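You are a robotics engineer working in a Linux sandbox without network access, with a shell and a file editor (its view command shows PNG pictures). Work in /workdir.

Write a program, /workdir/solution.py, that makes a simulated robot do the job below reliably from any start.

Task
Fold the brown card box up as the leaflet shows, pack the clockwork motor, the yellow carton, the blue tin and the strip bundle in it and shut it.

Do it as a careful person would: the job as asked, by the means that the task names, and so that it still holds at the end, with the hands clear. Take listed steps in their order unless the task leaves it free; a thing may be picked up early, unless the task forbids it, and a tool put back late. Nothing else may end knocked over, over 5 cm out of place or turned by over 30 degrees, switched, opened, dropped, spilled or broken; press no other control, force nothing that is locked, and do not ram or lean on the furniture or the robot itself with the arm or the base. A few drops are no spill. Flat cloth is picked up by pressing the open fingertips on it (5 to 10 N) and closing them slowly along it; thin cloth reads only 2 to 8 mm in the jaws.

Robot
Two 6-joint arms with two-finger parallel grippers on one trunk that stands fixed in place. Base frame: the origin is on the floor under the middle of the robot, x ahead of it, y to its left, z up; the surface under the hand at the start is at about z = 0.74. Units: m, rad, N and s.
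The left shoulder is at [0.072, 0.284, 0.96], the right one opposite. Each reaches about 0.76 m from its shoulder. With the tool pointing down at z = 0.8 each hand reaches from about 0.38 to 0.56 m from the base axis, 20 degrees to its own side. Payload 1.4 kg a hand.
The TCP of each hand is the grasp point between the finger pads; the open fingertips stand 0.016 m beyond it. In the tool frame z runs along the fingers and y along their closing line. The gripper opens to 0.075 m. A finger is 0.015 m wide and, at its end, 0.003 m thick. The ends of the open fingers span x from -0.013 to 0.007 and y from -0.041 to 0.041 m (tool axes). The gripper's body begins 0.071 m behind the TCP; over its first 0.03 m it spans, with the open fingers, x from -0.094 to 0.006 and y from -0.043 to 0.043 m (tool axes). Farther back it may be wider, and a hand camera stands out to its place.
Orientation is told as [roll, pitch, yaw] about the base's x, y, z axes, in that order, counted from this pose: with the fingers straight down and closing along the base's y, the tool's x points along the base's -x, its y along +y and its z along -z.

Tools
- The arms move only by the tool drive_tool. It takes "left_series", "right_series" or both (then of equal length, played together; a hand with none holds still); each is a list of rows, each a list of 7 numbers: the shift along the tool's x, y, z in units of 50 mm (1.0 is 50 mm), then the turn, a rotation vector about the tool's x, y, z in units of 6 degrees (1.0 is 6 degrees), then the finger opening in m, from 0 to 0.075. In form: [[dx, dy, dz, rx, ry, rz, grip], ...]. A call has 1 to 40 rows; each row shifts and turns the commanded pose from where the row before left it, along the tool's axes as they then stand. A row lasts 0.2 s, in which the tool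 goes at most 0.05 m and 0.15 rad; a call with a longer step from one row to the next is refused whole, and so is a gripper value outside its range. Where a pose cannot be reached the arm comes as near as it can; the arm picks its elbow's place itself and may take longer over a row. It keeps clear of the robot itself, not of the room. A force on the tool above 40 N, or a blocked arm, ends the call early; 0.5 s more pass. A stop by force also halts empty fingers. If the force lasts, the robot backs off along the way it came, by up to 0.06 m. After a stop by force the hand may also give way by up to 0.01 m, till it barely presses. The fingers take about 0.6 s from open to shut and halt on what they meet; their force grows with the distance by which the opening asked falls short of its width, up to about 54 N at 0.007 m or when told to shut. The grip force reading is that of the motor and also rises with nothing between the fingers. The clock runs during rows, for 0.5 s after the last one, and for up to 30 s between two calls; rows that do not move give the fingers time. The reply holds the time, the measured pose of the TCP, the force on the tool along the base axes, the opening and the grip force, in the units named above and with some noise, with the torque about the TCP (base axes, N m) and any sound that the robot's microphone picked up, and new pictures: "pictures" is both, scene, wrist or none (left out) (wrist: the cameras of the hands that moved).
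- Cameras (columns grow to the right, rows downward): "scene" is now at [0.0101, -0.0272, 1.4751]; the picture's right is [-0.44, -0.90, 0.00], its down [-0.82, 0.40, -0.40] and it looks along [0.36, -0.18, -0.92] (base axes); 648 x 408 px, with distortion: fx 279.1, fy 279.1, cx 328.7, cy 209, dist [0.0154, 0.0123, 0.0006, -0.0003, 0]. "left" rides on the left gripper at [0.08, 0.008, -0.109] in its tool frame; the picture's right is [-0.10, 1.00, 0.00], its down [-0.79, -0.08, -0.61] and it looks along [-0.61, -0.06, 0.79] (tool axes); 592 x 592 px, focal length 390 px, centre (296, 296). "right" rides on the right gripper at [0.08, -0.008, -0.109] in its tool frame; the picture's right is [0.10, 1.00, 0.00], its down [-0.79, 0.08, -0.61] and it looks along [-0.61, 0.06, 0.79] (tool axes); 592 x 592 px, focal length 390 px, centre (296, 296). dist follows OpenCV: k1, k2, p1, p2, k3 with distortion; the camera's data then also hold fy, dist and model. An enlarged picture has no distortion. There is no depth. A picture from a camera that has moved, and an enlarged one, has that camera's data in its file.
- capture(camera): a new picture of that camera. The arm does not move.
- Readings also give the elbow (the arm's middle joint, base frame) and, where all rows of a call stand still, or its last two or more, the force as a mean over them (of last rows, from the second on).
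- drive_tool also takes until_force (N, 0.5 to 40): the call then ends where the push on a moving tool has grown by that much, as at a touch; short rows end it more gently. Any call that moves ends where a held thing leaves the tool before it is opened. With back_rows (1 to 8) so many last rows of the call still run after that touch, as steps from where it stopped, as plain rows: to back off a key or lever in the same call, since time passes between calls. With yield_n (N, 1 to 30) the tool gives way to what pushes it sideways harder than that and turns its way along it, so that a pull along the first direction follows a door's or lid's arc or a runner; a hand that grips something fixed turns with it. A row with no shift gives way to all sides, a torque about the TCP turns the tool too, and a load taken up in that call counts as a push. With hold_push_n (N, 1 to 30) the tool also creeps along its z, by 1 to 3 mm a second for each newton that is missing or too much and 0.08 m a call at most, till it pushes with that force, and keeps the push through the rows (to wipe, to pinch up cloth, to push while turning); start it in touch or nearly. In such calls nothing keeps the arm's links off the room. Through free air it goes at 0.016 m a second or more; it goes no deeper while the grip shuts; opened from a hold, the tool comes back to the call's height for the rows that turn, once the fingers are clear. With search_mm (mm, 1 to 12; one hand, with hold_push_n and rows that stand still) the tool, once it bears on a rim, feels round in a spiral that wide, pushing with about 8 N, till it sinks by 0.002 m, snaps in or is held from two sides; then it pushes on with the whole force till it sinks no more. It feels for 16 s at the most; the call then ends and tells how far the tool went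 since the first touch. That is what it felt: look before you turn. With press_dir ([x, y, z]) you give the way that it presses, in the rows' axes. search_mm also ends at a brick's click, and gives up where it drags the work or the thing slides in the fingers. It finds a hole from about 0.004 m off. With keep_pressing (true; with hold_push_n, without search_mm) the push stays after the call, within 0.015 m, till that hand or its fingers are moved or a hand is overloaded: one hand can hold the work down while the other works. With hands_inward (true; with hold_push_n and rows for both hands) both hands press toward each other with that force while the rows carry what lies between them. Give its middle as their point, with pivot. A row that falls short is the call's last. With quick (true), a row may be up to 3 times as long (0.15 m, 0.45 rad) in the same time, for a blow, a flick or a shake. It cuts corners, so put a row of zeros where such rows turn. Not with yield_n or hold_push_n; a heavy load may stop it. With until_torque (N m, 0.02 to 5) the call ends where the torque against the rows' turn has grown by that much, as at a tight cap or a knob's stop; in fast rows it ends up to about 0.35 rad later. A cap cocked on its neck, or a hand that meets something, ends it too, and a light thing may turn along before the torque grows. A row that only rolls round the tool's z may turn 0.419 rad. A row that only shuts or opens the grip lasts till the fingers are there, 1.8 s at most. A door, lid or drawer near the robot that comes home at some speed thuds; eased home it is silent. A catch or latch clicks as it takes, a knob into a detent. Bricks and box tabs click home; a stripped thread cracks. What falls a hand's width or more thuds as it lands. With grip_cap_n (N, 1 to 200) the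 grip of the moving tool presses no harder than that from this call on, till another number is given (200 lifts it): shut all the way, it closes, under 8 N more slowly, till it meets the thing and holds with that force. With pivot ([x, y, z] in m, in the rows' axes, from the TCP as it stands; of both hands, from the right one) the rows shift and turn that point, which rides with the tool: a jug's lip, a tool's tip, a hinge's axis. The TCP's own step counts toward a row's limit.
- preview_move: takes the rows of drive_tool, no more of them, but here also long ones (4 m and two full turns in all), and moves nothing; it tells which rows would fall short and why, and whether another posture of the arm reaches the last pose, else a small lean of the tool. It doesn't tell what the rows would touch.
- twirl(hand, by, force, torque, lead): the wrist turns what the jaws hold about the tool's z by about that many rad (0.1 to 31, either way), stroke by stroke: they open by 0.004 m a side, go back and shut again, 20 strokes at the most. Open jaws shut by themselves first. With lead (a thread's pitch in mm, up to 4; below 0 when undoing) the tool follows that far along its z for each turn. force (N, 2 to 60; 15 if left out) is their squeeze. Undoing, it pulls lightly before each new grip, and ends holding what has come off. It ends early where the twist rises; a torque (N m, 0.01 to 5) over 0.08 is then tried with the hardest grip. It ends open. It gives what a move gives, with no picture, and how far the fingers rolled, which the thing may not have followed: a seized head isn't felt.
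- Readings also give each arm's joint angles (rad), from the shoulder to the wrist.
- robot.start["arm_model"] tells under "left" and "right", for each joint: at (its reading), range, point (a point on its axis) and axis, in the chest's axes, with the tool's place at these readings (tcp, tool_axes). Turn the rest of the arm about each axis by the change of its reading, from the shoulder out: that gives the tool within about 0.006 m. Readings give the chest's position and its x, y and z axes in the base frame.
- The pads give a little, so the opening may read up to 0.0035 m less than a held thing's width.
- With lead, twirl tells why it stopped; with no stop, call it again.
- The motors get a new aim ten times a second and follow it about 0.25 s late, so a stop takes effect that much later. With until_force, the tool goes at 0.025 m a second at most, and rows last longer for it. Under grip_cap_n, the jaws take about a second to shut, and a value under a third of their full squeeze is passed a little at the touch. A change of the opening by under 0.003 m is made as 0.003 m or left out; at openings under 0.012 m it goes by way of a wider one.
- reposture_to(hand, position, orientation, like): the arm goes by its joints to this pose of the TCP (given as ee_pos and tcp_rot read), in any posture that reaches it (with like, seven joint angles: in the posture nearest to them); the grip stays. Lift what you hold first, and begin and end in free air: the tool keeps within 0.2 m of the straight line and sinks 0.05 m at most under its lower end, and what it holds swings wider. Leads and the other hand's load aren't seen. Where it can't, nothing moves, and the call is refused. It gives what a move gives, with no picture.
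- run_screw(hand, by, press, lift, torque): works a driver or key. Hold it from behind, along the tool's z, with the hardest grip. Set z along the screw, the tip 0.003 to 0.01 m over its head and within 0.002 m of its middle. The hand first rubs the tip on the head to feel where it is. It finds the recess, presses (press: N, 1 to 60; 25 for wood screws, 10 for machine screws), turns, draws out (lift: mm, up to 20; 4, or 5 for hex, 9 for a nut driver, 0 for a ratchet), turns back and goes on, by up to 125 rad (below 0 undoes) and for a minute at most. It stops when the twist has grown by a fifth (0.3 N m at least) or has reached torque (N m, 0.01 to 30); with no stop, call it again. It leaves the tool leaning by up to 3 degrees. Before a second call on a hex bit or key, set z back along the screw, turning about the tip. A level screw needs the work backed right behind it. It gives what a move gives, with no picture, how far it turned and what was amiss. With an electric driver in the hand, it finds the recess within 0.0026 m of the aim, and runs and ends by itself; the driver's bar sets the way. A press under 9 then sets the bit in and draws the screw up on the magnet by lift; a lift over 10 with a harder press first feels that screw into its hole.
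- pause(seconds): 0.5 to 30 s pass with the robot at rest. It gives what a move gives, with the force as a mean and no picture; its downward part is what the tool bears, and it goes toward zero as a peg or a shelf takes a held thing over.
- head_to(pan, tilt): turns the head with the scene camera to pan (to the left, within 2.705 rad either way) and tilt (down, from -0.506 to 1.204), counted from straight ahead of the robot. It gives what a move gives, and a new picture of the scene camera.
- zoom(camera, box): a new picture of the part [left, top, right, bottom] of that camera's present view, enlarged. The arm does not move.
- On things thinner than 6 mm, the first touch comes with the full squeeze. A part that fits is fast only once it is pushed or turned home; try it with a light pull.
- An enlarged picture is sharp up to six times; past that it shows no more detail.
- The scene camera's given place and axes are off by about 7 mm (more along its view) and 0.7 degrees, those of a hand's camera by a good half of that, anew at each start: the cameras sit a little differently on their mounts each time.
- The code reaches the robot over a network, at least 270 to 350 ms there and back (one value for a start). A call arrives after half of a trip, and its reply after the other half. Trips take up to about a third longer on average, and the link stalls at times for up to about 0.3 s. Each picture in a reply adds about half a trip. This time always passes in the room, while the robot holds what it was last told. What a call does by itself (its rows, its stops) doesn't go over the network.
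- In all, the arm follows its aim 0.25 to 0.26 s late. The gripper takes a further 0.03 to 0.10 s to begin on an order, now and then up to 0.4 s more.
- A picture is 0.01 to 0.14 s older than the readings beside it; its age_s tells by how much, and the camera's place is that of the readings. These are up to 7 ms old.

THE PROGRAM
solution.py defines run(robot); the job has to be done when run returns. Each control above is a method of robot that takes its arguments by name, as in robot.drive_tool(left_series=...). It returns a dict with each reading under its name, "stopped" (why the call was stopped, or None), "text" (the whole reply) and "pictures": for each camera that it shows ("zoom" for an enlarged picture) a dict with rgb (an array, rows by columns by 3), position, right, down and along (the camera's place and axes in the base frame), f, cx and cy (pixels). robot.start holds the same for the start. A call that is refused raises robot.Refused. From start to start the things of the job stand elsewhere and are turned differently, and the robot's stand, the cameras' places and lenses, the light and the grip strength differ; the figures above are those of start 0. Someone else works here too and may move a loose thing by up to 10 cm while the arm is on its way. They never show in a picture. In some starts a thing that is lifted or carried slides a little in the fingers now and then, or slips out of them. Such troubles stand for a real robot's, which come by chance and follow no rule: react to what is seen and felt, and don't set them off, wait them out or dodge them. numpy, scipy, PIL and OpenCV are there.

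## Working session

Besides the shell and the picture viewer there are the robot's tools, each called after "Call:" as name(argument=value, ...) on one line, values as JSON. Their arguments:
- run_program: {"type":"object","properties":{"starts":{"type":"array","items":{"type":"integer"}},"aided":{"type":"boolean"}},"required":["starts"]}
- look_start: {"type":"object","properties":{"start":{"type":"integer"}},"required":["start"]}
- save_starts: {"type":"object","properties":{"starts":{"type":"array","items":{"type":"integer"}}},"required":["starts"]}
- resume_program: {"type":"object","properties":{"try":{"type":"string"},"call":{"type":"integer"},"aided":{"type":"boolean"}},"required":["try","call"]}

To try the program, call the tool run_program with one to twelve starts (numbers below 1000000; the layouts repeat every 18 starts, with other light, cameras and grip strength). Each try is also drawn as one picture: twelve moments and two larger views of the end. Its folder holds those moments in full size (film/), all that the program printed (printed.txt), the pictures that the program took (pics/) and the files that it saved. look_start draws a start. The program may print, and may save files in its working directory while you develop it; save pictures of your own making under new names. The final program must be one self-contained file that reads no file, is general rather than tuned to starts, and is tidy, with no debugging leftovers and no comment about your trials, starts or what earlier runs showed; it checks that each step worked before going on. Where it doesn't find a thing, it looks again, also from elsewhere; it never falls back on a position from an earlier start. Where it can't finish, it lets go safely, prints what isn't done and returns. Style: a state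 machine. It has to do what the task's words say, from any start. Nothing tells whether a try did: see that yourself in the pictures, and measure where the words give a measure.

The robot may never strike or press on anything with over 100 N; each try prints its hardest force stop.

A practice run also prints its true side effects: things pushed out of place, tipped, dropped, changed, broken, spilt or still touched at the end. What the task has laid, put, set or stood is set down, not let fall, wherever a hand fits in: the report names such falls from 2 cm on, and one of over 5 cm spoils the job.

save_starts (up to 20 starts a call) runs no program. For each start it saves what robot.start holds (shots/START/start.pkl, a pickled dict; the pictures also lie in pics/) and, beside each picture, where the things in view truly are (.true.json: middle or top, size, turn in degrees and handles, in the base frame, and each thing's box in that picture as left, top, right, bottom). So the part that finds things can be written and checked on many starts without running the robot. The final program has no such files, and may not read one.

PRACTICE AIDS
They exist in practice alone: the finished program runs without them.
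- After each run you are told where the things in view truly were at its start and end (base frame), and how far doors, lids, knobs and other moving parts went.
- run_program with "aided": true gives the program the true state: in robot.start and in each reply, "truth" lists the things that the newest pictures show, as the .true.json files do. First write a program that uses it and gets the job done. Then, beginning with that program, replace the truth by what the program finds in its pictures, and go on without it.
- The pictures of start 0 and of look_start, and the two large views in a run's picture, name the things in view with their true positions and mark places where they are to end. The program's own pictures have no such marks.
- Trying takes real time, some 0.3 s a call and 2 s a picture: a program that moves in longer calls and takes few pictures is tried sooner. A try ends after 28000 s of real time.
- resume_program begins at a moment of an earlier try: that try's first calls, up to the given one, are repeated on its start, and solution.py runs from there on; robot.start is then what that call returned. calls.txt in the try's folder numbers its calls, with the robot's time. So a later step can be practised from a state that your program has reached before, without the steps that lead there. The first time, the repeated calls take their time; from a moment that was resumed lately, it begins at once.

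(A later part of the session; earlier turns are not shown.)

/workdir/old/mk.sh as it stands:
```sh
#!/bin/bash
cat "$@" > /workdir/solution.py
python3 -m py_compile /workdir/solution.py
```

```bash
cd /workdir && wc -l prog/* && cat mk.sh && cat last.sh
```

```text
  152 prog/1_kin.py
   97 prog/2_box.py
  264 prog/3_see.py
  112 prog/4_fit.py
  231 prog/5_arm.py
  238 prog/6_plan.py
  669 prog/7_steps.py
   91 prog/8_run.py
  122 prog/dev.py
 1976 total
#!/bin/bash
# mk.sh final | mk.sh UNTIL [RUNNO_start STATE_NO]
cd /workdir; cat prog/[1-8]_*.py > solution.py
if [ "$1" != final ]; then cat prog/dev.py >> solution.py; [ -f extra.py ] && cat extra.py >> solution.py; echo "UNTIL = $1" >> solution.py
if [ -n "$2" ]; then R=$(ls -d runs/$2*); echo "STATE = '$(cat $R/state_$(printf %02d $3).txt)'" >> solution.py; echo "$(basename $R) $(grep "^== $3 " $R/log.txt)"; else echo "STATE = None" >> solution.py; fi; fi
python3 -m py_compile solution.py
#!/bin/bash
# last.sh cols scale pattern
cd /workdir; R=$(ls -d runs/* | sort -V | tail -1); sed -E "s/ (FS|NS|FFE|NFE|FW|WT|IW)(89|90|91)//g" $R/log.txt | cut -c1-230 | tail -${4:-200}; [ -n "$1" ] && python3 mont.py pics/a.png $1 $2 $(ls $R/pics/*.png | grep -v /000_ | grep -E "$3")
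```

```bash
cd /workdir && cat prog/1_kin.py prog/2_box.py
```

```text
import re
from collections import Counter, namedtuple
from functools import partial

import cv2
import numpy as np
from scipy import ndimage
from scipy.optimize import least_squares
from scipy.spatial import cKDTree
from scipy.spatial.transform import Rotation as Rot

# ---------------------------------------------------------------- arm model

HANDS = ('left', 'right')
SIDE = {'left': 1.0, 'right': -1.0}
TABLE = 0.74
UPPER, FORE, FORE_BEND, WRIST, HAND, OFFSET, TIP = 0.264, 0.2522, 0.2402, 0.0739, 0.1665, 0.044, 0.016
Q_LOW = np.array([-2.583, -1.535, 0.035, -1.535, 0.035, -2.059])
Q_HIGH = np.array([3.019, 2.059, 3.054, 1.535, 3.106, 2.059])
STIFFNESS = np.array([75.0, 75.0, 75.0, 10.5, 10.5, 10.5])
FLEX = np.array([1.0, 1.0, 1.5, 10.0, 10.0, 10.0]) / 1000
DOWN = np.diag([-1.0, 1.0, -1.0])
X, Y, Z = np.eye(3)


def unit(v):
    v = np.asarray(v, float)
    return v / np.linalg.norm(v)


def rot(axis, angle):
    x, y, z = unit(axis)
    K = np.array([[0, -z, y], [z, 0, -x], [-y, x, 0]])
    return np.eye(3) + np.sin(angle) * K + (1 - np.cos(angle)) * K @ K


def turn(axis, degrees):
    return rot(axis, np.radians(degrees))


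def rotvec(R):
    return Rot.from_matrix(R).as_rotvec()


def matrix(v):
    return Rot.from_rotvec(v).as_matrix()


def fk(hand, q):
    """Fingertip position, tool axes, and the joints' places and axes."""
    s = SIDE[hand]
    out = np.array([np.cos(q[0]), -s * np.sin(q[0]), 0.0])
    across = np.array([-out[1], out[0], 0.0])

    def link(angle):
        return out * np.sin(angle) + Z * np.cos(angle)

    shoulder = np.array([0.06, 0.3 * s, 0.96]) + 0.02 * out
    elbow = shoulder + UPPER * link(q[1])
    wrist = elbow + FORE * link(q[1] + q[2] - FORE_BEND)
    pitch = q[1] + q[2] + q[3]
    knuckle = wrist + WRIST * link(pitch)
    R = np.column_stack([link(pitch + np.pi / 2), across, link(pitch)])
    axes = [-s * Z, across, across, across, -s * R[:, 0]]
    R = R @ rot(X, -s * (q[4] - np.pi / 2)) @ rot(Z, -s * q[5])
    places = np.array([shoulder - 0.02 * out, shoulder, elbow, wrist, knuckle, knuckle])
    return knuckle + (HAND + TIP) * R[:, 2] + OFFSET * R[:, 0], R, places, np.array(axes + [-s * R[:, 2]])


def ik(hand, p, R):
    """Joint angles for a fingertip pose and the least room left to a joint's end (below 0: out of reach)."""
    s = SIDE[hand]
    z = R[:, 2]
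    knuckle = p - (HAND + TIP) * z - OFFSET * R[:, 0] - np.array([0.06, 0.3 * s, 0.96])
    azimuth = np.arctan2(knuckle[1], knuckle[0])
    out = np.array([np.cos(azimuth), np.sin(azimuth), 0.0])
    across = np.array([-out[1], out[0], 0.0])
    pitch = np.arctan2(z @ out, z[2]) % (2 * np.pi)
    lean = np.arcsin(np.clip(-z @ across, -1, 1))
    frame = np.column_stack([out * np.cos(pitch) - Z * np.sin(pitch), across, out * np.sin(pitch) + Z * np.cos(pitch)])
    rest = (frame @ rot(X, lean)).T @ R
    a = knuckle @ out - 0.02 - WRIST * np.sin(pitch)
    b = knuckle[2] - WRIST * np.cos(pitch)
    c = (a * a + b * b - UPPER ** 2 - FORE ** 2) / (2 * UPPER * FORE)
    bend = np.arccos(np.clip(c, -1, 1))
    lift = np.arctan2(a, b) - np.arctan2(FORE * np.sin(bend), UPPER + FORE * np.cos(bend))
    q = np.array([-s * azimuth, lift, bend + FORE_BEND, pitch - lift - bend - FORE_BEND, np.pi / 2 - s * lean,
                  -s * np.arctan2(rest[1, 0], rest[0, 0])])
    return q, min((q - Q_LOW).min(), (Q_HIGH - q).min(), bend - 0.15 if c < 1 else 0.85 - c)


def jacobian(hand, q):
    p, _, places, axes = fk(hand, q)
    return np.vstack([np.cross(axes, p - places).T, axes.T])


def holding_torque(hand, q):
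    """Joint torques that bear the arm's own weight."""
    p, R, places, axes = fk(hand, q)
    masses = [(1, 1.5, (places[1] + places[2]) / 2), (2, 1.0, (places[2] + places[3]) / 2),
              (3, 0.85, places[4]), (5, 0.8, p + R @ [-0.03, 0, -0.126])]
    torque = np.zeros(6)
    for last, mass, middle in masses:
        torque[:last + 1] += 9.81 * mass * np.cross(axes, middle - places)[:last + 1, 2]
    return torque


# Capsules round the links: link, two ends and radius (mm). Link 3 is the hand, link 4 a finger.
LINKS = [(0, (0, 0, 0), (0, 0, 264), 45), (0, (0, 0, 250), (0, 0, 264), 90), (1, (-61, -8, 36), (6, 5, 242), 37), (2, (0, -9, -17), (-9, 0, 8), 49),
         (2, (-69, 0, 73), (5, 0, 62), 35), (3, (-44, 0, -166), (-44, 0, -126), 28), (3, (-84, -42, -102), (-84, 42, -116), 10),
         (3, (-5, -38, -106), (-5, 38, -106), 10), (3, (83, 0, -143), (-20, 0, -144), 6), (3, (84, 0, -126), (95, 0, -140), 14),
         (4, (0, 0, -2), (0, 14, -78), 6), (4, (-6, 0, -6), (-66, 10, -84), 6)]


def capsules(hand, q, opening):
    p, R, places, axes = fk(hand, q)
    frames = []
    for a, b in zip(places[1:4], places[2:5]):
        z = unit(b - a)
        frames.append((a, np.column_stack([np.cross(axes[1], z), axes[1], z])))
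    frames.append((p, R))
    out = []
    for link, a, b, radius in LINKS:
        for m in (1, -1) if link == 4 else (1,):
            origin, M = frames[min(link, 3)]
            origin = origin + (link == 4) * m * opening / 2 * M[:, 1]
            out.append(np.r_[origin + M @ np.multiply(a, (1, m, 1)) / 1000, origin + M @ np.multiply(b, (1, m, 1)) / 1000, radius / 1000])
    return np.array(out)


def clearance(one, two):
    d1, d2 = (one[:, 3:6] - one[:, :3])[:, None], (two[:, 3:6] - two[:, :3])[None]
    r = one[:, None, :3] - two[None, :, :3]
    a, e = (d1 * d1).sum(-1), (d2 * d2).sum(-1)
    f, c, b = (d2 * r).sum(-1), (d1 * r).sum(-1), (d1 * d2).sum(-1)
    s = np.clip((b * f - c * e) / (a * e - b * b + 1e-14), 0, 1)
    t = np.clip((b * s + f) / e, 0, 1)
    s = np.clip((b * t - c) / a, 0, 1)
    return (np.linalg.norm(r + d1 * s[..., None] - d2 * t[..., None], axis=-1) - one[:, None, 6] - two[None, :, 6]).min()


def beads(parts, count=5):
    """Capsules as rows of spheres: middles and radii."""
    t = np.linspace(0, 1, count)[:, None, None]
    return (parts[:, :3] * (1 - t) + parts[:, 3:6] * t).reshape(-1, 3), np.tile(parts[:, 6], count)


def body_clearance(parts):
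    middles, radii = beads(parts[2:])
    return (np.hypot(np.maximum(middles[:, 0] - 0.165, 0), np.maximum(middles[:, 2] - 0.878, 0)) - radii).min()


# ---------------------------------------------------------------- box model
# Box axes (mm): origin on the table under the middle of the base, y toward the lid, z up.

CARD = 3.0


def mirrored(points):
    return points + [(-x, y) for x, y in points[::-1]]


def make_panels():
    """Each panel's parent, a point on its crease, the crease's axis and its outline on the flat blank."""
    panels = {
        'base': (None, (0, 0), (1, 0), mirrored([(91.5, -81.5), (91.5, 81.5)])),
        'front': ('base', (0, -81.5), (-1, 0), mirrored([(93, -136.7), (93, -81.5)])),
        'top': ('front', (0, -136.7), (-1, 0), mirrored([(89.4, -143.3), (89.4, -136.7)])),
        'inner': ('top', (0, -143.3), (-1, 0), mirrored([(33, -197), (35, -200), (66, -200), (68, -197), (87.2, -197), (89.3, -143.3)])),
        'back': ('base', (0, 81.5), (1, 0), mirrored([(92.8, 81.5), (92.8, 136.7)])),
        'lid': ('back', (0, 136.7), (1, 0), mirrored([(88, 136.7), (88, 289.7)])),
        'flap': ('lid', (0, 289.7), (1, 0), mirrored([(83, 289.7), (70.4, 335.8)])),
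    }
    side = [(91.5, -78.3), (146.8, -78.3), (146.8, 78.3), (91.5, 78.3)]
    ear = [(94.8, 78.3), (145, 78.3), (145, 118.5), (135.4, 138), (94.8, 138)]
    wing = [(87, 143.3), (97, 145.8), (106, 151.5), (113.7, 160.4), (123, 173.8), (134, 194.2), (134, 263.8), (87, 283.3)]
    for s, name in ((1, 'near'), (-1, 'far')):
        panels[name] = ('base', (s * 91.5, 0), (0, -s), [(s * x, y) for x, y in side[::s]])
        panels[name + ' back ear'] = (name, (0, 78.3), (1, 0), [(s * x, y) for x, y in ear[::s]])
        panels[name + ' front ear'] = (name, (0, -78.3), (-1, 0), [(s * x, -y) for x, y in ear[::-s]])
        panels[name + ' wing'] = ('lid', (s * 87, 0), (0, -s), [(s * x, y) for x, y in wing[::s]])
    return panels


PANELS = make_panels()


def inside(polygon, points):
    a = np.asarray(polygon, float)
    b = np.roll(a, -1, 0)
    x, y = points[:, :1], points[:, 1:2]
    crossing = ((a[:, 1] > y) != (b[:, 1] > y)) & (x < a[:, 0] + (y - a[:, 1]) * (b - a)[:, 0] / ((b - a)[:, 1] + 1e-9))
    return crossing.sum(1) % 2 == 1


def cut_edges(name, step=5.0):
    """Points along a panel's cut edges on the flat blank, with their outward normals."""
    corners = np.array(PANELS[name][3], float)
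    points, normals = [], []
    for a, b in zip(corners, np.roll(corners, -1, 0)):
        length = np.linalg.norm(b - a)
        along = (b - a) / length
        for s in np.arange(2.5, length - 2, step):
            points.append(a + s * along)
            normals.append((along[1], -along[0]))
    points, normals = np.reshape(points, (-1, 2)), np.reshape(normals, (-1, 2))
    joined = np.any([inside(panel[3], points + 0.8 * normals) for panel in PANELS.values()], 0)
    return points[~joined], normals[~joined]


EDGES = {name: cut_edges(name) for name in PANELS}


class Box:
    """Where the box stands and how far each crease is folded (degrees)."""

    def __init__(self, x, y, yaw, angles=None):
        self.pose = np.array([x, y, yaw], float)
        self.origin = np.array([x, y, TABLE])
        self.R = turn(Z, yaw)
        self.angles = dict.fromkeys(PANELS, 0.0) | (angles or {})

    def folded(self, angles):
        return Box(*self.pose, self.angles | angles)

    def at(self, x, y, z):
        return self.origin + self.R @ [x, y, z] / 1000

    def local(self, p):
        return (p - self.origin) @ self.R * 1000

    def frame(self, name):
        """Rotation and shift that take a panel's points from the flat blank (m) to the room."""
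        parent, pivot, axis, _ = PANELS[name]
        if parent is None:
            return self.R, self.origin
        R, shift = self.frame(parent)
        fold, pivot = turn([*axis, 0], self.angles[name]), np.array([*pivot, CARD / 2]) / 1000
        return R @ fold, shift + R @ (pivot - fold @ pivot)

    def on(self, name, points):
        R, shift = self.frame(name)
        return np.asarray(points, float) @ R.T / 1000 + shift

    def tool(self, yaw, about_x=0.0, about_y=0.0):
        """Tool axes: fingers down, camera on the box's +x, turned by yaw, then tilted about the box's axes."""
        return self.R @ turn(Y, about_y) @ turn(X, about_x) @ turn(Z, yaw + 180) @ DOWN
```

```bash
cd /workdir && cat prog/5_arm.py prog/6_plan.py
```

```text
# ---------------------------------------------------------------- arms

OPEN = 0.075
FREE = (0, 0, 0)
APEX = np.array([0.006, 0.0, -0.002])


class Failed(Exception):
    """A step did not work out."""


class Goal:
    """A true fingertip pose, the opening, and the force with which the hand is to push there."""

    def __init__(self, p, R, grip=0.0, force=FREE):
        self.p, self.R, self.grip, self.force = np.array(p, float), R, grip, np.array(force, float)

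    def but(self, shift=(0, 0, 0), **changes):
        return Goal(**(dict(p=self.p + shift, R=self.R, grip=self.grip, force=self.force) | changes))

    def toward(self, other, t):
        return Goal(self.p + t * (other.p - self.p), matrix(t * rotvec(other.R @ self.R.T)) @ self.R,
                    self.grip + t * (other.grip - self.grip), self.force + t * (other.force - self.force))


def above(goal, height, **changes):
    return goal.but(shift=(0, 0, height), force=FREE, **changes)


class Arm:
    """Turns true poses into commands, and readings into true poses, with the arm's measured faults."""

    def __init__(self, hand, reply):
        self.hand = hand
        self.offset = np.zeros(6)
        self.mount = np.zeros(6)
        self.bias = np.zeros(3)
        self.rebase(reply)

    def reading(self, reply):
        R = Rot.from_euler('xyz', reply[self.hand + '_tcp_rot']).as_matrix() @ DOWN
        return np.array(reply[self.hand + '_ee_pos']) + TIP * R[:, 2], R

    def rebase(self, reply):
        self.command = self.reading(reply)
        self.update(reply)
        self.goal = Goal(self.p, self.R, self.opening)

    def update(self, reply):
        self.q = ik(self.hand, *self.reading(reply))[0]
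        self.opening = reply[self.hand + '_opening']
        torque = STIFFNESS * (ik(self.hand, *self.command)[0] - self.q)
        self.sag = FLEX * (holding_torque(self.hand, self.q) + torque)
        self.p, self.R = fk(self.hand, self.q + self.offset - self.sag)[:2]
        self.p -= self.bias
        self.force = np.linalg.lstsq(jacobian(self.hand, self.q)[:3].T / [[4], [4], [4], [1], [1], [1]], torque / [4, 4, 4, 1, 1, 1], rcond=None)[0]

    def joints_for(self, goal):
        q = ik(self.hand, goal.p + self.bias, goal.R)[0]
        torque = jacobian(self.hand, q)[:3].T @ goal.force
        return q - self.offset + FLEX * (holding_torque(self.hand, q) + torque) + torque / STIFFNESS

    def command_for(self, goal):
        return fk(self.hand, self.joints_for(goal))[:2]

    def row(self, goal):
        (p0, R0), (p1, R1) = self.command, self.command_for(goal)
        self.command, self.goal = (p1, R1), goal
        shift = R0.T @ (p1 - TIP * R1[:, 2] - p0 + TIP * R0[:, 2])
        return [*map(float, shift / 0.05), *map(float, rotvec(R0.T @ R1) / np.radians(6)), float(np.clip(goal.grip, 0, OPEN))]

    def camera_change(self, view, q, sag, offset, mount):
        """Shift and turn from where a hand camera is read to be to where it truly is."""
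        (p0, R0), (p1, R1) = fk(self.hand, q)[:2], fk(self.hand, q + offset - sag)[:2]
        position = p1 + R1 @ (mount[:3] + matrix(mount[3:]) @ R0.T @ (view.position - p0))
        return np.r_[position - view.position, rotvec(R1 @ matrix(mount[3:]) @ R0.T)]

    def true_view(self, view):
        return view.moved(self.camera_change(view, self.q, self.sag, self.offset, self.mount))

    def measure_mount(self, view):
        """Finds the camera's place against the open fingertips that it sees."""
        apexes = finger_apexes(view)
        if apexes is None:
            return None
        p, R = fk(self.hand, self.q)[:2]
        rays = np.array([view.ray(apex) @ R for apex in apexes])
        depth = np.linalg.lstsq(np.c_[-rays[0], rays[1]], [0, self.opening + 0.0026, 0], rcond=None)[0]
        error = APEX - (view.position - p) @ R - depth @ rays / 2
        return error if np.abs(error).max() < 0.012 else None


class Rig:
    """Both arms, the cameras, and what is known of the room."""

    def __init__(self, robot):
        self.robot = robot
        self.reply = robot.start
        self.arms = {hand: Arm(hand, robot.start) for hand in HANDS}
        self.gain = {camera: white_balance(camera, picture) for camera, picture in robot.start['pictures'].items()}
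        self.scene = View(robot.start['pictures']['scene'], self.gain['scene'])
        self.scene_change = np.zeros(6)
        self.edge, self.wall = table_extent(self.scene)
        self.wall = max(self.wall, 0.36)
        self.box = self.leaflet = None
        self.things = {}
        self.clicks = 0

    def rows_needed(self, hand, a, b, pace, spin):
        (p0, R0), (p1, R1) = self.arms[hand].command_for(a), self.arms[hand].command_for(b)
        return max(np.linalg.norm(p1 - p0) / pace, np.linalg.norm(rotvec(R0.T @ R1)) / spin)

    def plan(self, tracks, pace, spin):
        now = {hand: self.arms[hand].goal for hand in tracks}
        rows = {hand: [] for hand in tracks}
        for k in range(max(map(len, tracks.values()))):
            then = {hand: track[min(k, len(track) - 1)] for hand, track in tracks.items()}
            count = int(max(self.rows_needed(hand, now[hand], then[hand], pace, spin) for hand in tracks)) + 1
            for hand in tracks:
                rows[hand] += [now[hand].toward(then[hand], (i + 1) / count) for i in range(count)]
            now = then
        return rows

    def move(self, tracks, pace=0.035, spin=0.11, rest=0, carrying=False, **options):
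        """Plays each hand's list of goals in step with the other's; pace and spin are per row, rest is in rows."""
        rows = {hand: goals + goals[-1:] * rest for hand, goals in self.plan(tracks, pace, spin).items()}
        restarts = 0
        while any(rows.values()):
            series = {hand + '_series': [self.arms[hand].row(goal) for goal in goals[:40]] for hand, goals in rows.items()}
            self.reply = self.robot.drive_tool(**series, **options)
            self.clicks += sum(line.count('click') for line in self.reply['text'].splitlines() if line.startswith('heard'))
            stop = self.reply['stopped'] or ('out of reach' if 'out of reach' in self.reply['text'] else None)
            if stop is None:
                for arm in self.arms.values():
                    arm.update(self.reply)
                rows = {hand: goals[40:] for hand, goals in rows.items()}
                continue
            wanted = {hand: [arm.goal] for hand, arm in self.arms.items()}
            for arm in self.arms.values():
                arm.rebase(self.reply)
            row = re.search(r'row (\d+)', stop)
            restarts += 1
            if carrying or 'left the tool' not in stop or row is None or restarts > 4:
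                raise Failed('a move was cut short: ' + stop)
            rows = self.plan(wanted | {hand: goals[int(row[1]) - 1:] for hand, goals in rows.items()}, pace, spin)

    def touch_down(self, hand, goal):
        """Lowers the fingertips on to the surface that their goal lies on, and learns how far their height is off."""
        self.move({hand: [goal.but(shift=(0, 0, -0.006), force=(0, 0, -1.5))]}, pace=0.012, rest=1)
        arm = self.arms[hand]
        error = np.clip(arm.p[2] - goal.p[2], -0.006, 0.009)
        arm.bias[2] += error
        arm.goal = arm.goal.but(shift=(0, 0, -error))
        arm.update(self.reply)

    def hand_view(self, hand):
        return View(self.robot.capture(camera=hand)['pictures'][hand], self.gain[hand])

    def aim_head(self, pan, tilt):
        self.scene = View(self.robot.head_to(pan=pan, tilt=tilt)['pictures']['scene'], self.gain['scene'])
        self.scene_change = np.zeros(6)

    def wide_view(self):
        return View(self.robot.capture(camera='scene')['pictures']['scene'], self.gain['scene']).moved(self.scene_change)

    def close_view(self, points, margin=8):
        """The head camera's enlarged picture round some points."""
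        pixels = self.scene.moved(self.scene_change).project(np.asarray(points))
        low, high = np.maximum(pixels.min(0) - margin, 0), np.minimum(pixels.max(0) + margin, self.scene.size)
        picture = self.robot.zoom(camera='scene', box=[int(v) for v in (*low, *high)])['pictures']['zoom']
        return View(picture, self.gain['scene']).moved(self.scene_change)

    def hidden(self, view):
        """Where the arms and the robot's plate stand in a picture of the head camera."""
        plate = np.array([(x, y, 0.89) for x in (0.05, 0.162) for y in (-0.42, 0.42)])
        mask = silhouette(view, plate, 0, view.rgb.shape[:2])
        for arm in self.arms.values():
            middles, radii = beads(capsules(arm.hand, arm.q + arm.offset, arm.opening), 12)
            sizes = (radii + 0.015) * view.focal[0] / np.maximum((middles - view.position) @ view.axes[2], 0.05)
            for pixel, size in zip(np.clip(view.project(middles), -1e4, 1e4), sizes):
                cv2.circle(mask, (int(pixel[0]), int(pixel[1])), int(size), 1, -1)
        return mask > 0


def calibrate(rig, box, shots):
    """Fits the blank's place and the faults of arms and cameras to the places found for the cameras."""
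    guess = box.pose

    def misfit(x):
        centre, spin = box.origin + [x[0], x[1], 0], rot(Z, x[2])
        parts = [x[3:6] / 0.005, x[6:9] / 0.008]
        for i in range(2):
            parts += [x[9 + 9 * i:15 + 9 * i] / [0.01, 0.01, 0.025, 0.03, 0.03, 0.04], x[15 + 9 * i:18 + 9 * i] / 0.005]
        for hand, view, q, sag, found, weight in shots:
            if hand is None:
                change = x[3:9]
            else:
                arm, own = rig.arms[hand], x[9 + 9 * HANDS.index(hand):][:9]
                change = arm.camera_change(view, q, sag, own[:6], np.r_[arm.mount[:3], own[6:]])
            position = box.origin + spin.T @ (view.position + change[:3] - centre)
            parts.append(weight @ np.r_[position - view.position - found[:3], rotvec(spin.T @ matrix(change[3:]) @ matrix(found[3:]).T)])
        return np.concatenate(parts)

    fit = least_squares(misfit, np.zeros(27), loss='soft_l1', f_scale=2.0, x_scale=0.005, max_nfev=20)
    x = fit.x
    rig.scene_change = x[3:9]
    for i, hand in enumerate(HANDS):
        arm = rig.arms[hand]
        arm.offset, arm.mount[3:] = x[9 + 9 * i:15 + 9 * i], x[15 + 9 * i:18 + 9 * i]
        arm.goal = Goal(*fk(hand, ik(hand, *arm.command)[0] + arm.offset - arm.sag)[:2], arm.goal.grip)
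        arm.update(rig.reply)
    return Box(guess[0] + x[0], guess[1] + x[1], guess[2] + np.degrees(x[2]))


def shot(rig, hand, view, box):
    """One picture's evidence for calibrate, or None if the blank's outline is not found in it."""
    if hand is None:
        found, play = locate_camera(view, box, (20, 8, 4, 3), np.repeat([0.01, 0.015], 3)), 1e-8 * np.eye(6)
        q = sag = None
    else:
        found = locate_camera(view, box, (45, 25, 12, 6, 3, 3), np.repeat([0.012, 0.06], 3))
        q, sag = rig.arms[hand].q, rig.arms[hand].sag
        _, _, places, axes = fk(hand, q)
        lever = np.vstack([np.cross(axes, view.position - places).T, axes.T])
        play = lever @ lever.T * 0.0025 ** 2 + 1e-7 * np.eye(6)
    if found is None:
        return None
    spread = np.linalg.inv(found[1] + np.eye(6)) + play
    return hand, view, q, sag, found[0], np.linalg.cholesky(np.linalg.inv(spread)).T


# ---------------------------------------------------------------- poses

AHEAD = Box(0, 0, 180)
BLADE = np.array([(6 - t * (13 + 0.75 * h), s * (3 + 0.123 * h), -h) for h in range(0, 80, 5) for t in np.linspace(0, 1, 5) for s in (1, -1)])


def cos_sin(degrees):
    return np.cos(np.radians(degrees)), np.sin(np.radians(degrees))


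def other_hand(hand):
    return HANDS[1 - HANDS.index(hand)]


def attitude(box, hand, lean, pitch, yaw):
    """Tool axes: the hand leans to its own side, pitches away from the robot, and has its camera toward the robot at yaw 0."""
    return box.tool(-SIDE[hand] * yaw, SIDE[hand] * lean, pitch)


def fingertip(box, point, R, grip=0.0, force=FREE, pad=None):
    """A goal in the box's axes for the shut fingertips, or for the tip of the finger on the side that pad points to."""
    p = box.at(*point) - 0.005 * np.clip(-5 * R[2, 0], -1, 1) * R[:, 0]
    if pad is not None:
        p -= np.sign(R[:, 1] @ box.R @ pad) * grip / 2 * R[:, 1]
    return Goal(p, R, grip, box.R @ np.array(force, float))


def finger(box, hand, point, lean, pitch, yaw, grip=0.0, force=FREE, pad=None):
    return fingertip(box, point, attitude(box, hand, lean, pitch, yaw), grip, force, pad)


def lengthwise(box, hand, y, z, lean, pitch, grip, force=FREE, pad=None):
    """A goal on the blank's middle line with the jaws closing along it; pad is the outer finger unless it is given."""
    R = turn(box.R @ X, SIDE[hand] * lean) @ box.tool(0, 0, pitch)
    return fingertip(box, (0, y, z), R, grip, force, -SIDE[hand] * Y if pad is None else pad)


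def first_touch(box, name, spot, R):
    """Where the shut fingers, with their tips at a spot of the flat blank, reach deepest into a panel's outer face (mm)."""
    M, shift = box.frame(name)
    local = np.vstack([(box.on(name, (*spot, 0)) + BLADE @ R.T / 1000 - shift) @ M * 1000, (*spot, 0)])
    local = local[inside(PANELS[name][3], local)]
    return local[local[:, 2].argmax()]


def against(box, name, spot, R, force=0.0, gap=0.0):
    """A goal for the shut fingers to lie against a panel's outer face."""
    inward = box.frame(name)[0][:, 2]
    return Goal(box.on(name, (*spot, -first_touch(box, name, spot, R)[2] - gap)), R, 0.0, inward * force)


def clamp(box, name, spot, facing, slant, grip=0.0, force=FREE):
    """A goal for the jaws on both faces of a panel, reaching in from the lid's end of the blank."""
    R = box.frame(name)[0] @ turn(Z, slant) @ np.column_stack([facing * X, facing * Z, -Y])
    return Goal(box.on(name, (*spot, CARD / 2)) + 0.003 * R[:, 0], R, grip, box.R @ np.array(force, float))


# ---------------------------------------------------------------- planning


def panel_points(name, step=14.0):
    corners = np.array(PANELS[name][3], float)
    grid = np.stack(np.meshgrid(*[np.arange(a + 3, b, step) for a, b in zip(corners.min(0), corners.max(0))]), -1).reshape(-1, 2)
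    points = np.vstack([grid[inside(corners, grid)], EDGES[name][0][::2], corners])
    return np.c_[points, np.full(len(points), CARD / 2)]


POINTS = {name: panel_points(name) for name in PANELS}
NOTHING = np.empty((0, 3))


def card_points(box):
    return np.vstack([box.on(name, POINTS[name]) for name in PANELS])


def raised_card(*boxes):
    points = np.vstack([card_points(box) for box in boxes])
    return points[points[:, 2] > TABLE + 0.015]


def thing_points(things):
    """Points on the tops of the things."""
    points = [NOTHING]
    for name, thing in things.items():
        rim = corners_of(name)[1::2]
        rim = np.vstack([rim + t * (np.roll(rim, 1, 0) - rim) for t in np.arange(0, 1, len(rim) / 16)])
        points.append(thing.on('base', np.vstack([rim, rim * [0.5, 0.5, 1]])))
    return np.vstack(points)


def leaflet_distance(rig, points):
    if rig.leaflet is None:
        return np.ones(len(points))
    beyond, along, height = rig.leaflet.local(points).T / 1000
    return np.max([0.24 * height - beyond, np.abs(along) - LEAFLET, height - 0.32], 0)


def links(rig, hand, goals):
    """Capsules of an arm at its goals, both where it is told to go and where it comes to lie."""
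    postures = [(rig.arms[hand].joints_for(goal), goal.grip) for goal in goals]
    postures += [(ik(hand, goal.p, goal.R)[0], goal.grip) for goal in goals if goal.force.any()]
    return np.vstack([capsules(hand, *posture) for posture in postures])


def room(rig, hand, goals, other=None, avoid=NOTHING, handled=NOTHING, load=0.0):
    """The least room (m) that an arm has at these goals: to its joints' ends, the robot, the room and the other arm's links.

    The whole arm, and a load of the given radius, keeps off the points to avoid; only the fingers may meet handled ones."""
    arm = rig.arms[hand]
    trees = [cKDTree(points) for points in (avoid, handled)]
    least = np.inf
    for goal in goals:
        told, (lies, play) = arm.joints_for(goal), ik(hand, goal.p, goal.R)
        least = min(least, 0.15 * min(play, (told - Q_LOW).min(), (Q_HIGH - told).min(), told[2] - FORE_BEND - 0.15))
        if least < -0.02:
            return least
        told, lies = capsules(hand, told, goal.grip), capsules(hand, lies, goal.grip)
        (body, radii), (fingers, widths) = beads(lies[2:-4]), beads(lies[-4:], 9)
        whole, sizes = np.vstack([body, fingers, goal.p]), np.r_[radii, widths, load]
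        least = min(least, body_clearance(told), body_clearance(lies), (body[:, 2] - radii).min() - TABLE - 0.005,
                    rig.wall + 0.02 - (body[:, 1] + radii).max(), (leaflet_distance(rig, whole) - sizes).min(),
                    (trees[0].query(whole, distance_upper_bound=0.09)[0] - sizes).min(),
                    (trees[1].query(body, distance_upper_bound=0.09)[0] - radii).min())
        if other is not None:
            least = min(least, clearance(np.vstack([told, lies]), other) - 0.01)
    return least


def choose(room_of, *ranges, enough=0.02):
    """Settings, one from each range, that leave enough room or else the most; a range lists its values by preference."""
    picks = (0,) * len(ranges)
    known = {}

    def merit(picks):
        if picks not in known:
            known[picks] = min(room_of(*[values[k] for values, k in zip(ranges, picks)]), enough) - 0.0006 * sum(picks)
        return known[picks]

    while merit(picks) < enough - 0.001:
        best = max([picks[:i] + (k,) + picks[i + 1:] for i, values in enumerate(ranges) for k in range(len(values))], key=merit)
        if merit(best) <= merit(picks) < enough / 5:
            best = max(map(tuple, np.random.default_rng(len(known)).integers(list(map(len, ranges)), size=(40, len(ranges)))), key=merit)
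        if merit(best) <= merit(picks):
            break
        picks = best
    return [values[k] for values, k in zip(ranges, picks)]


def travel(rig, hand, goal, load=0.0, **options):
    """Takes a hand through free air to a goal, on an arch over what is in the way."""
    start = rig.arms[hand].goal
    q0, q1 = ik(hand, start.p, start.R)[0], ik(hand, goal.p, goal.R)[0]
    other = links(rig, other_hand(hand), [rig.arms[other_hand(hand)].goal])
    card = NOTHING if rig.box is None else raised_card(rig.box)

    def way(up, ahead, aside):
        goals = []
        for t in np.linspace(0, 1, 11)[1:]:
            p, R = fk(hand, q0 + t * (q1 - q0))[:2]
            grip = start.grip + t * (goal.grip - start.grip)
            goals.append(Goal(p + np.sin(np.pi * t) ** 0.7 * np.array([ahead, aside, up]) * (t < 1), R, grip))
        return goals

    def space(*arch):
        goals = way(*arch)[:-1]
        return min(room(rig, hand, goals, other, card, load=load), min(g.p[2] for g in goals) - TABLE - 0.025 - load)

    rig.move({hand: way(*choose(space, (0, 0.03, 0.06, 0.1, 0.14), (0, 0.04, -0.04, 0.08, -0.08), (0, 0.05, -0.05)))},
             pace=0.045, spin=0.14, carrying=load > 0, **options)


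def park(rig, hand):
    """Takes a hand out of the head camera's view of the table."""
    arm = rig.arms[hand]
    place = (0.33, min(rig.wall - 0.13, 0.36) if hand == 'left' else -0.44, 1.03)
    for _ in range(2):
        if np.linalg.norm(arm.goal.p - place) > 0.01:
            travel(rig, hand, Goal(place, attitude(AHEAD, hand, 0, 15, 0), arm.goal.grip))
        if np.linalg.norm(arm.p - arm.goal.p) < 0.015:
            return
        arm.rebase(rig.reply)


def let_go(rig):
    """Frees both hands from whatever they hold or press on, and parks them."""
    for hand, arm in rig.arms.items():
        for _ in range(3):
            try:
                if arm.p[2] < TABLE + 0.25:
                    grip = min(arm.opening + 0.02, OPEN) if arm.opening > 0.001 else 0.0
                    here = Goal(arm.p, arm.R, grip)
                    rig.move({hand: [here, here, here.but(shift=0.02 * Z - 0.06 * arm.R[:, 2])]}, pace=0.02, grip_cap_n=200)
                park(rig, hand)
                break
            except (Failed, rig.robot.Refused):
                arm.rebase(rig.reply)


class Stroke:
    """Goals that a hand runs through in one go. It may have to end with card in the jaws, or by finding the table."""

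    def __init__(self, *goals, pace=0.035, rest=0, grips=False, lands=False):
        self.goals, self.pace, self.rest, self.grips, self.lands = list(goals), pace, rest, grips, lands


def key_goals(strokes):
    return [goal for stroke in strokes for goal in stroke.goals[::-2]]


def play(rig, hand, strokes):
    for stroke in strokes:
        if stroke.lands:
            rig.touch_down(hand, *stroke.goals)
        else:
            rig.move({hand: stroke.goals}, pace=stroke.pace, rest=stroke.rest)
        if stroke.grips and not 0.0008 < rig.arms[hand].opening < 0.012:
            raise Failed('the jaws did not get the card')


def perform(rig, hand, strokes):
    travel(rig, hand, strokes[0].goals[0])
    play(rig, hand, strokes)


def arrange(rig, hand, strokes, ways, hold, stances, card):
    """Settings for one hand's strokes and for the other hand's hold that keep them clear of each other and of the room."""
    helper, things = other_hand(hand), thing_points(rig.things) - 0.01 * Z
    avoid, other = np.vstack([things, card]), None
    for _ in range(2):
        way = choose(lambda *way: room(rig, hand, key_goals(strokes(*way)), other, things), *ways, enough=0.012)
        busy = links(rig, hand, key_goals(strokes(*way)))
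        stance = choose(lambda *stance: room(rig, helper, [hold(*stance)], busy, avoid), *stances)
        other = links(rig, helper, [hold(*stance)])
        if clearance(busy, other) > 0.012:
            break
    return way, stance
```

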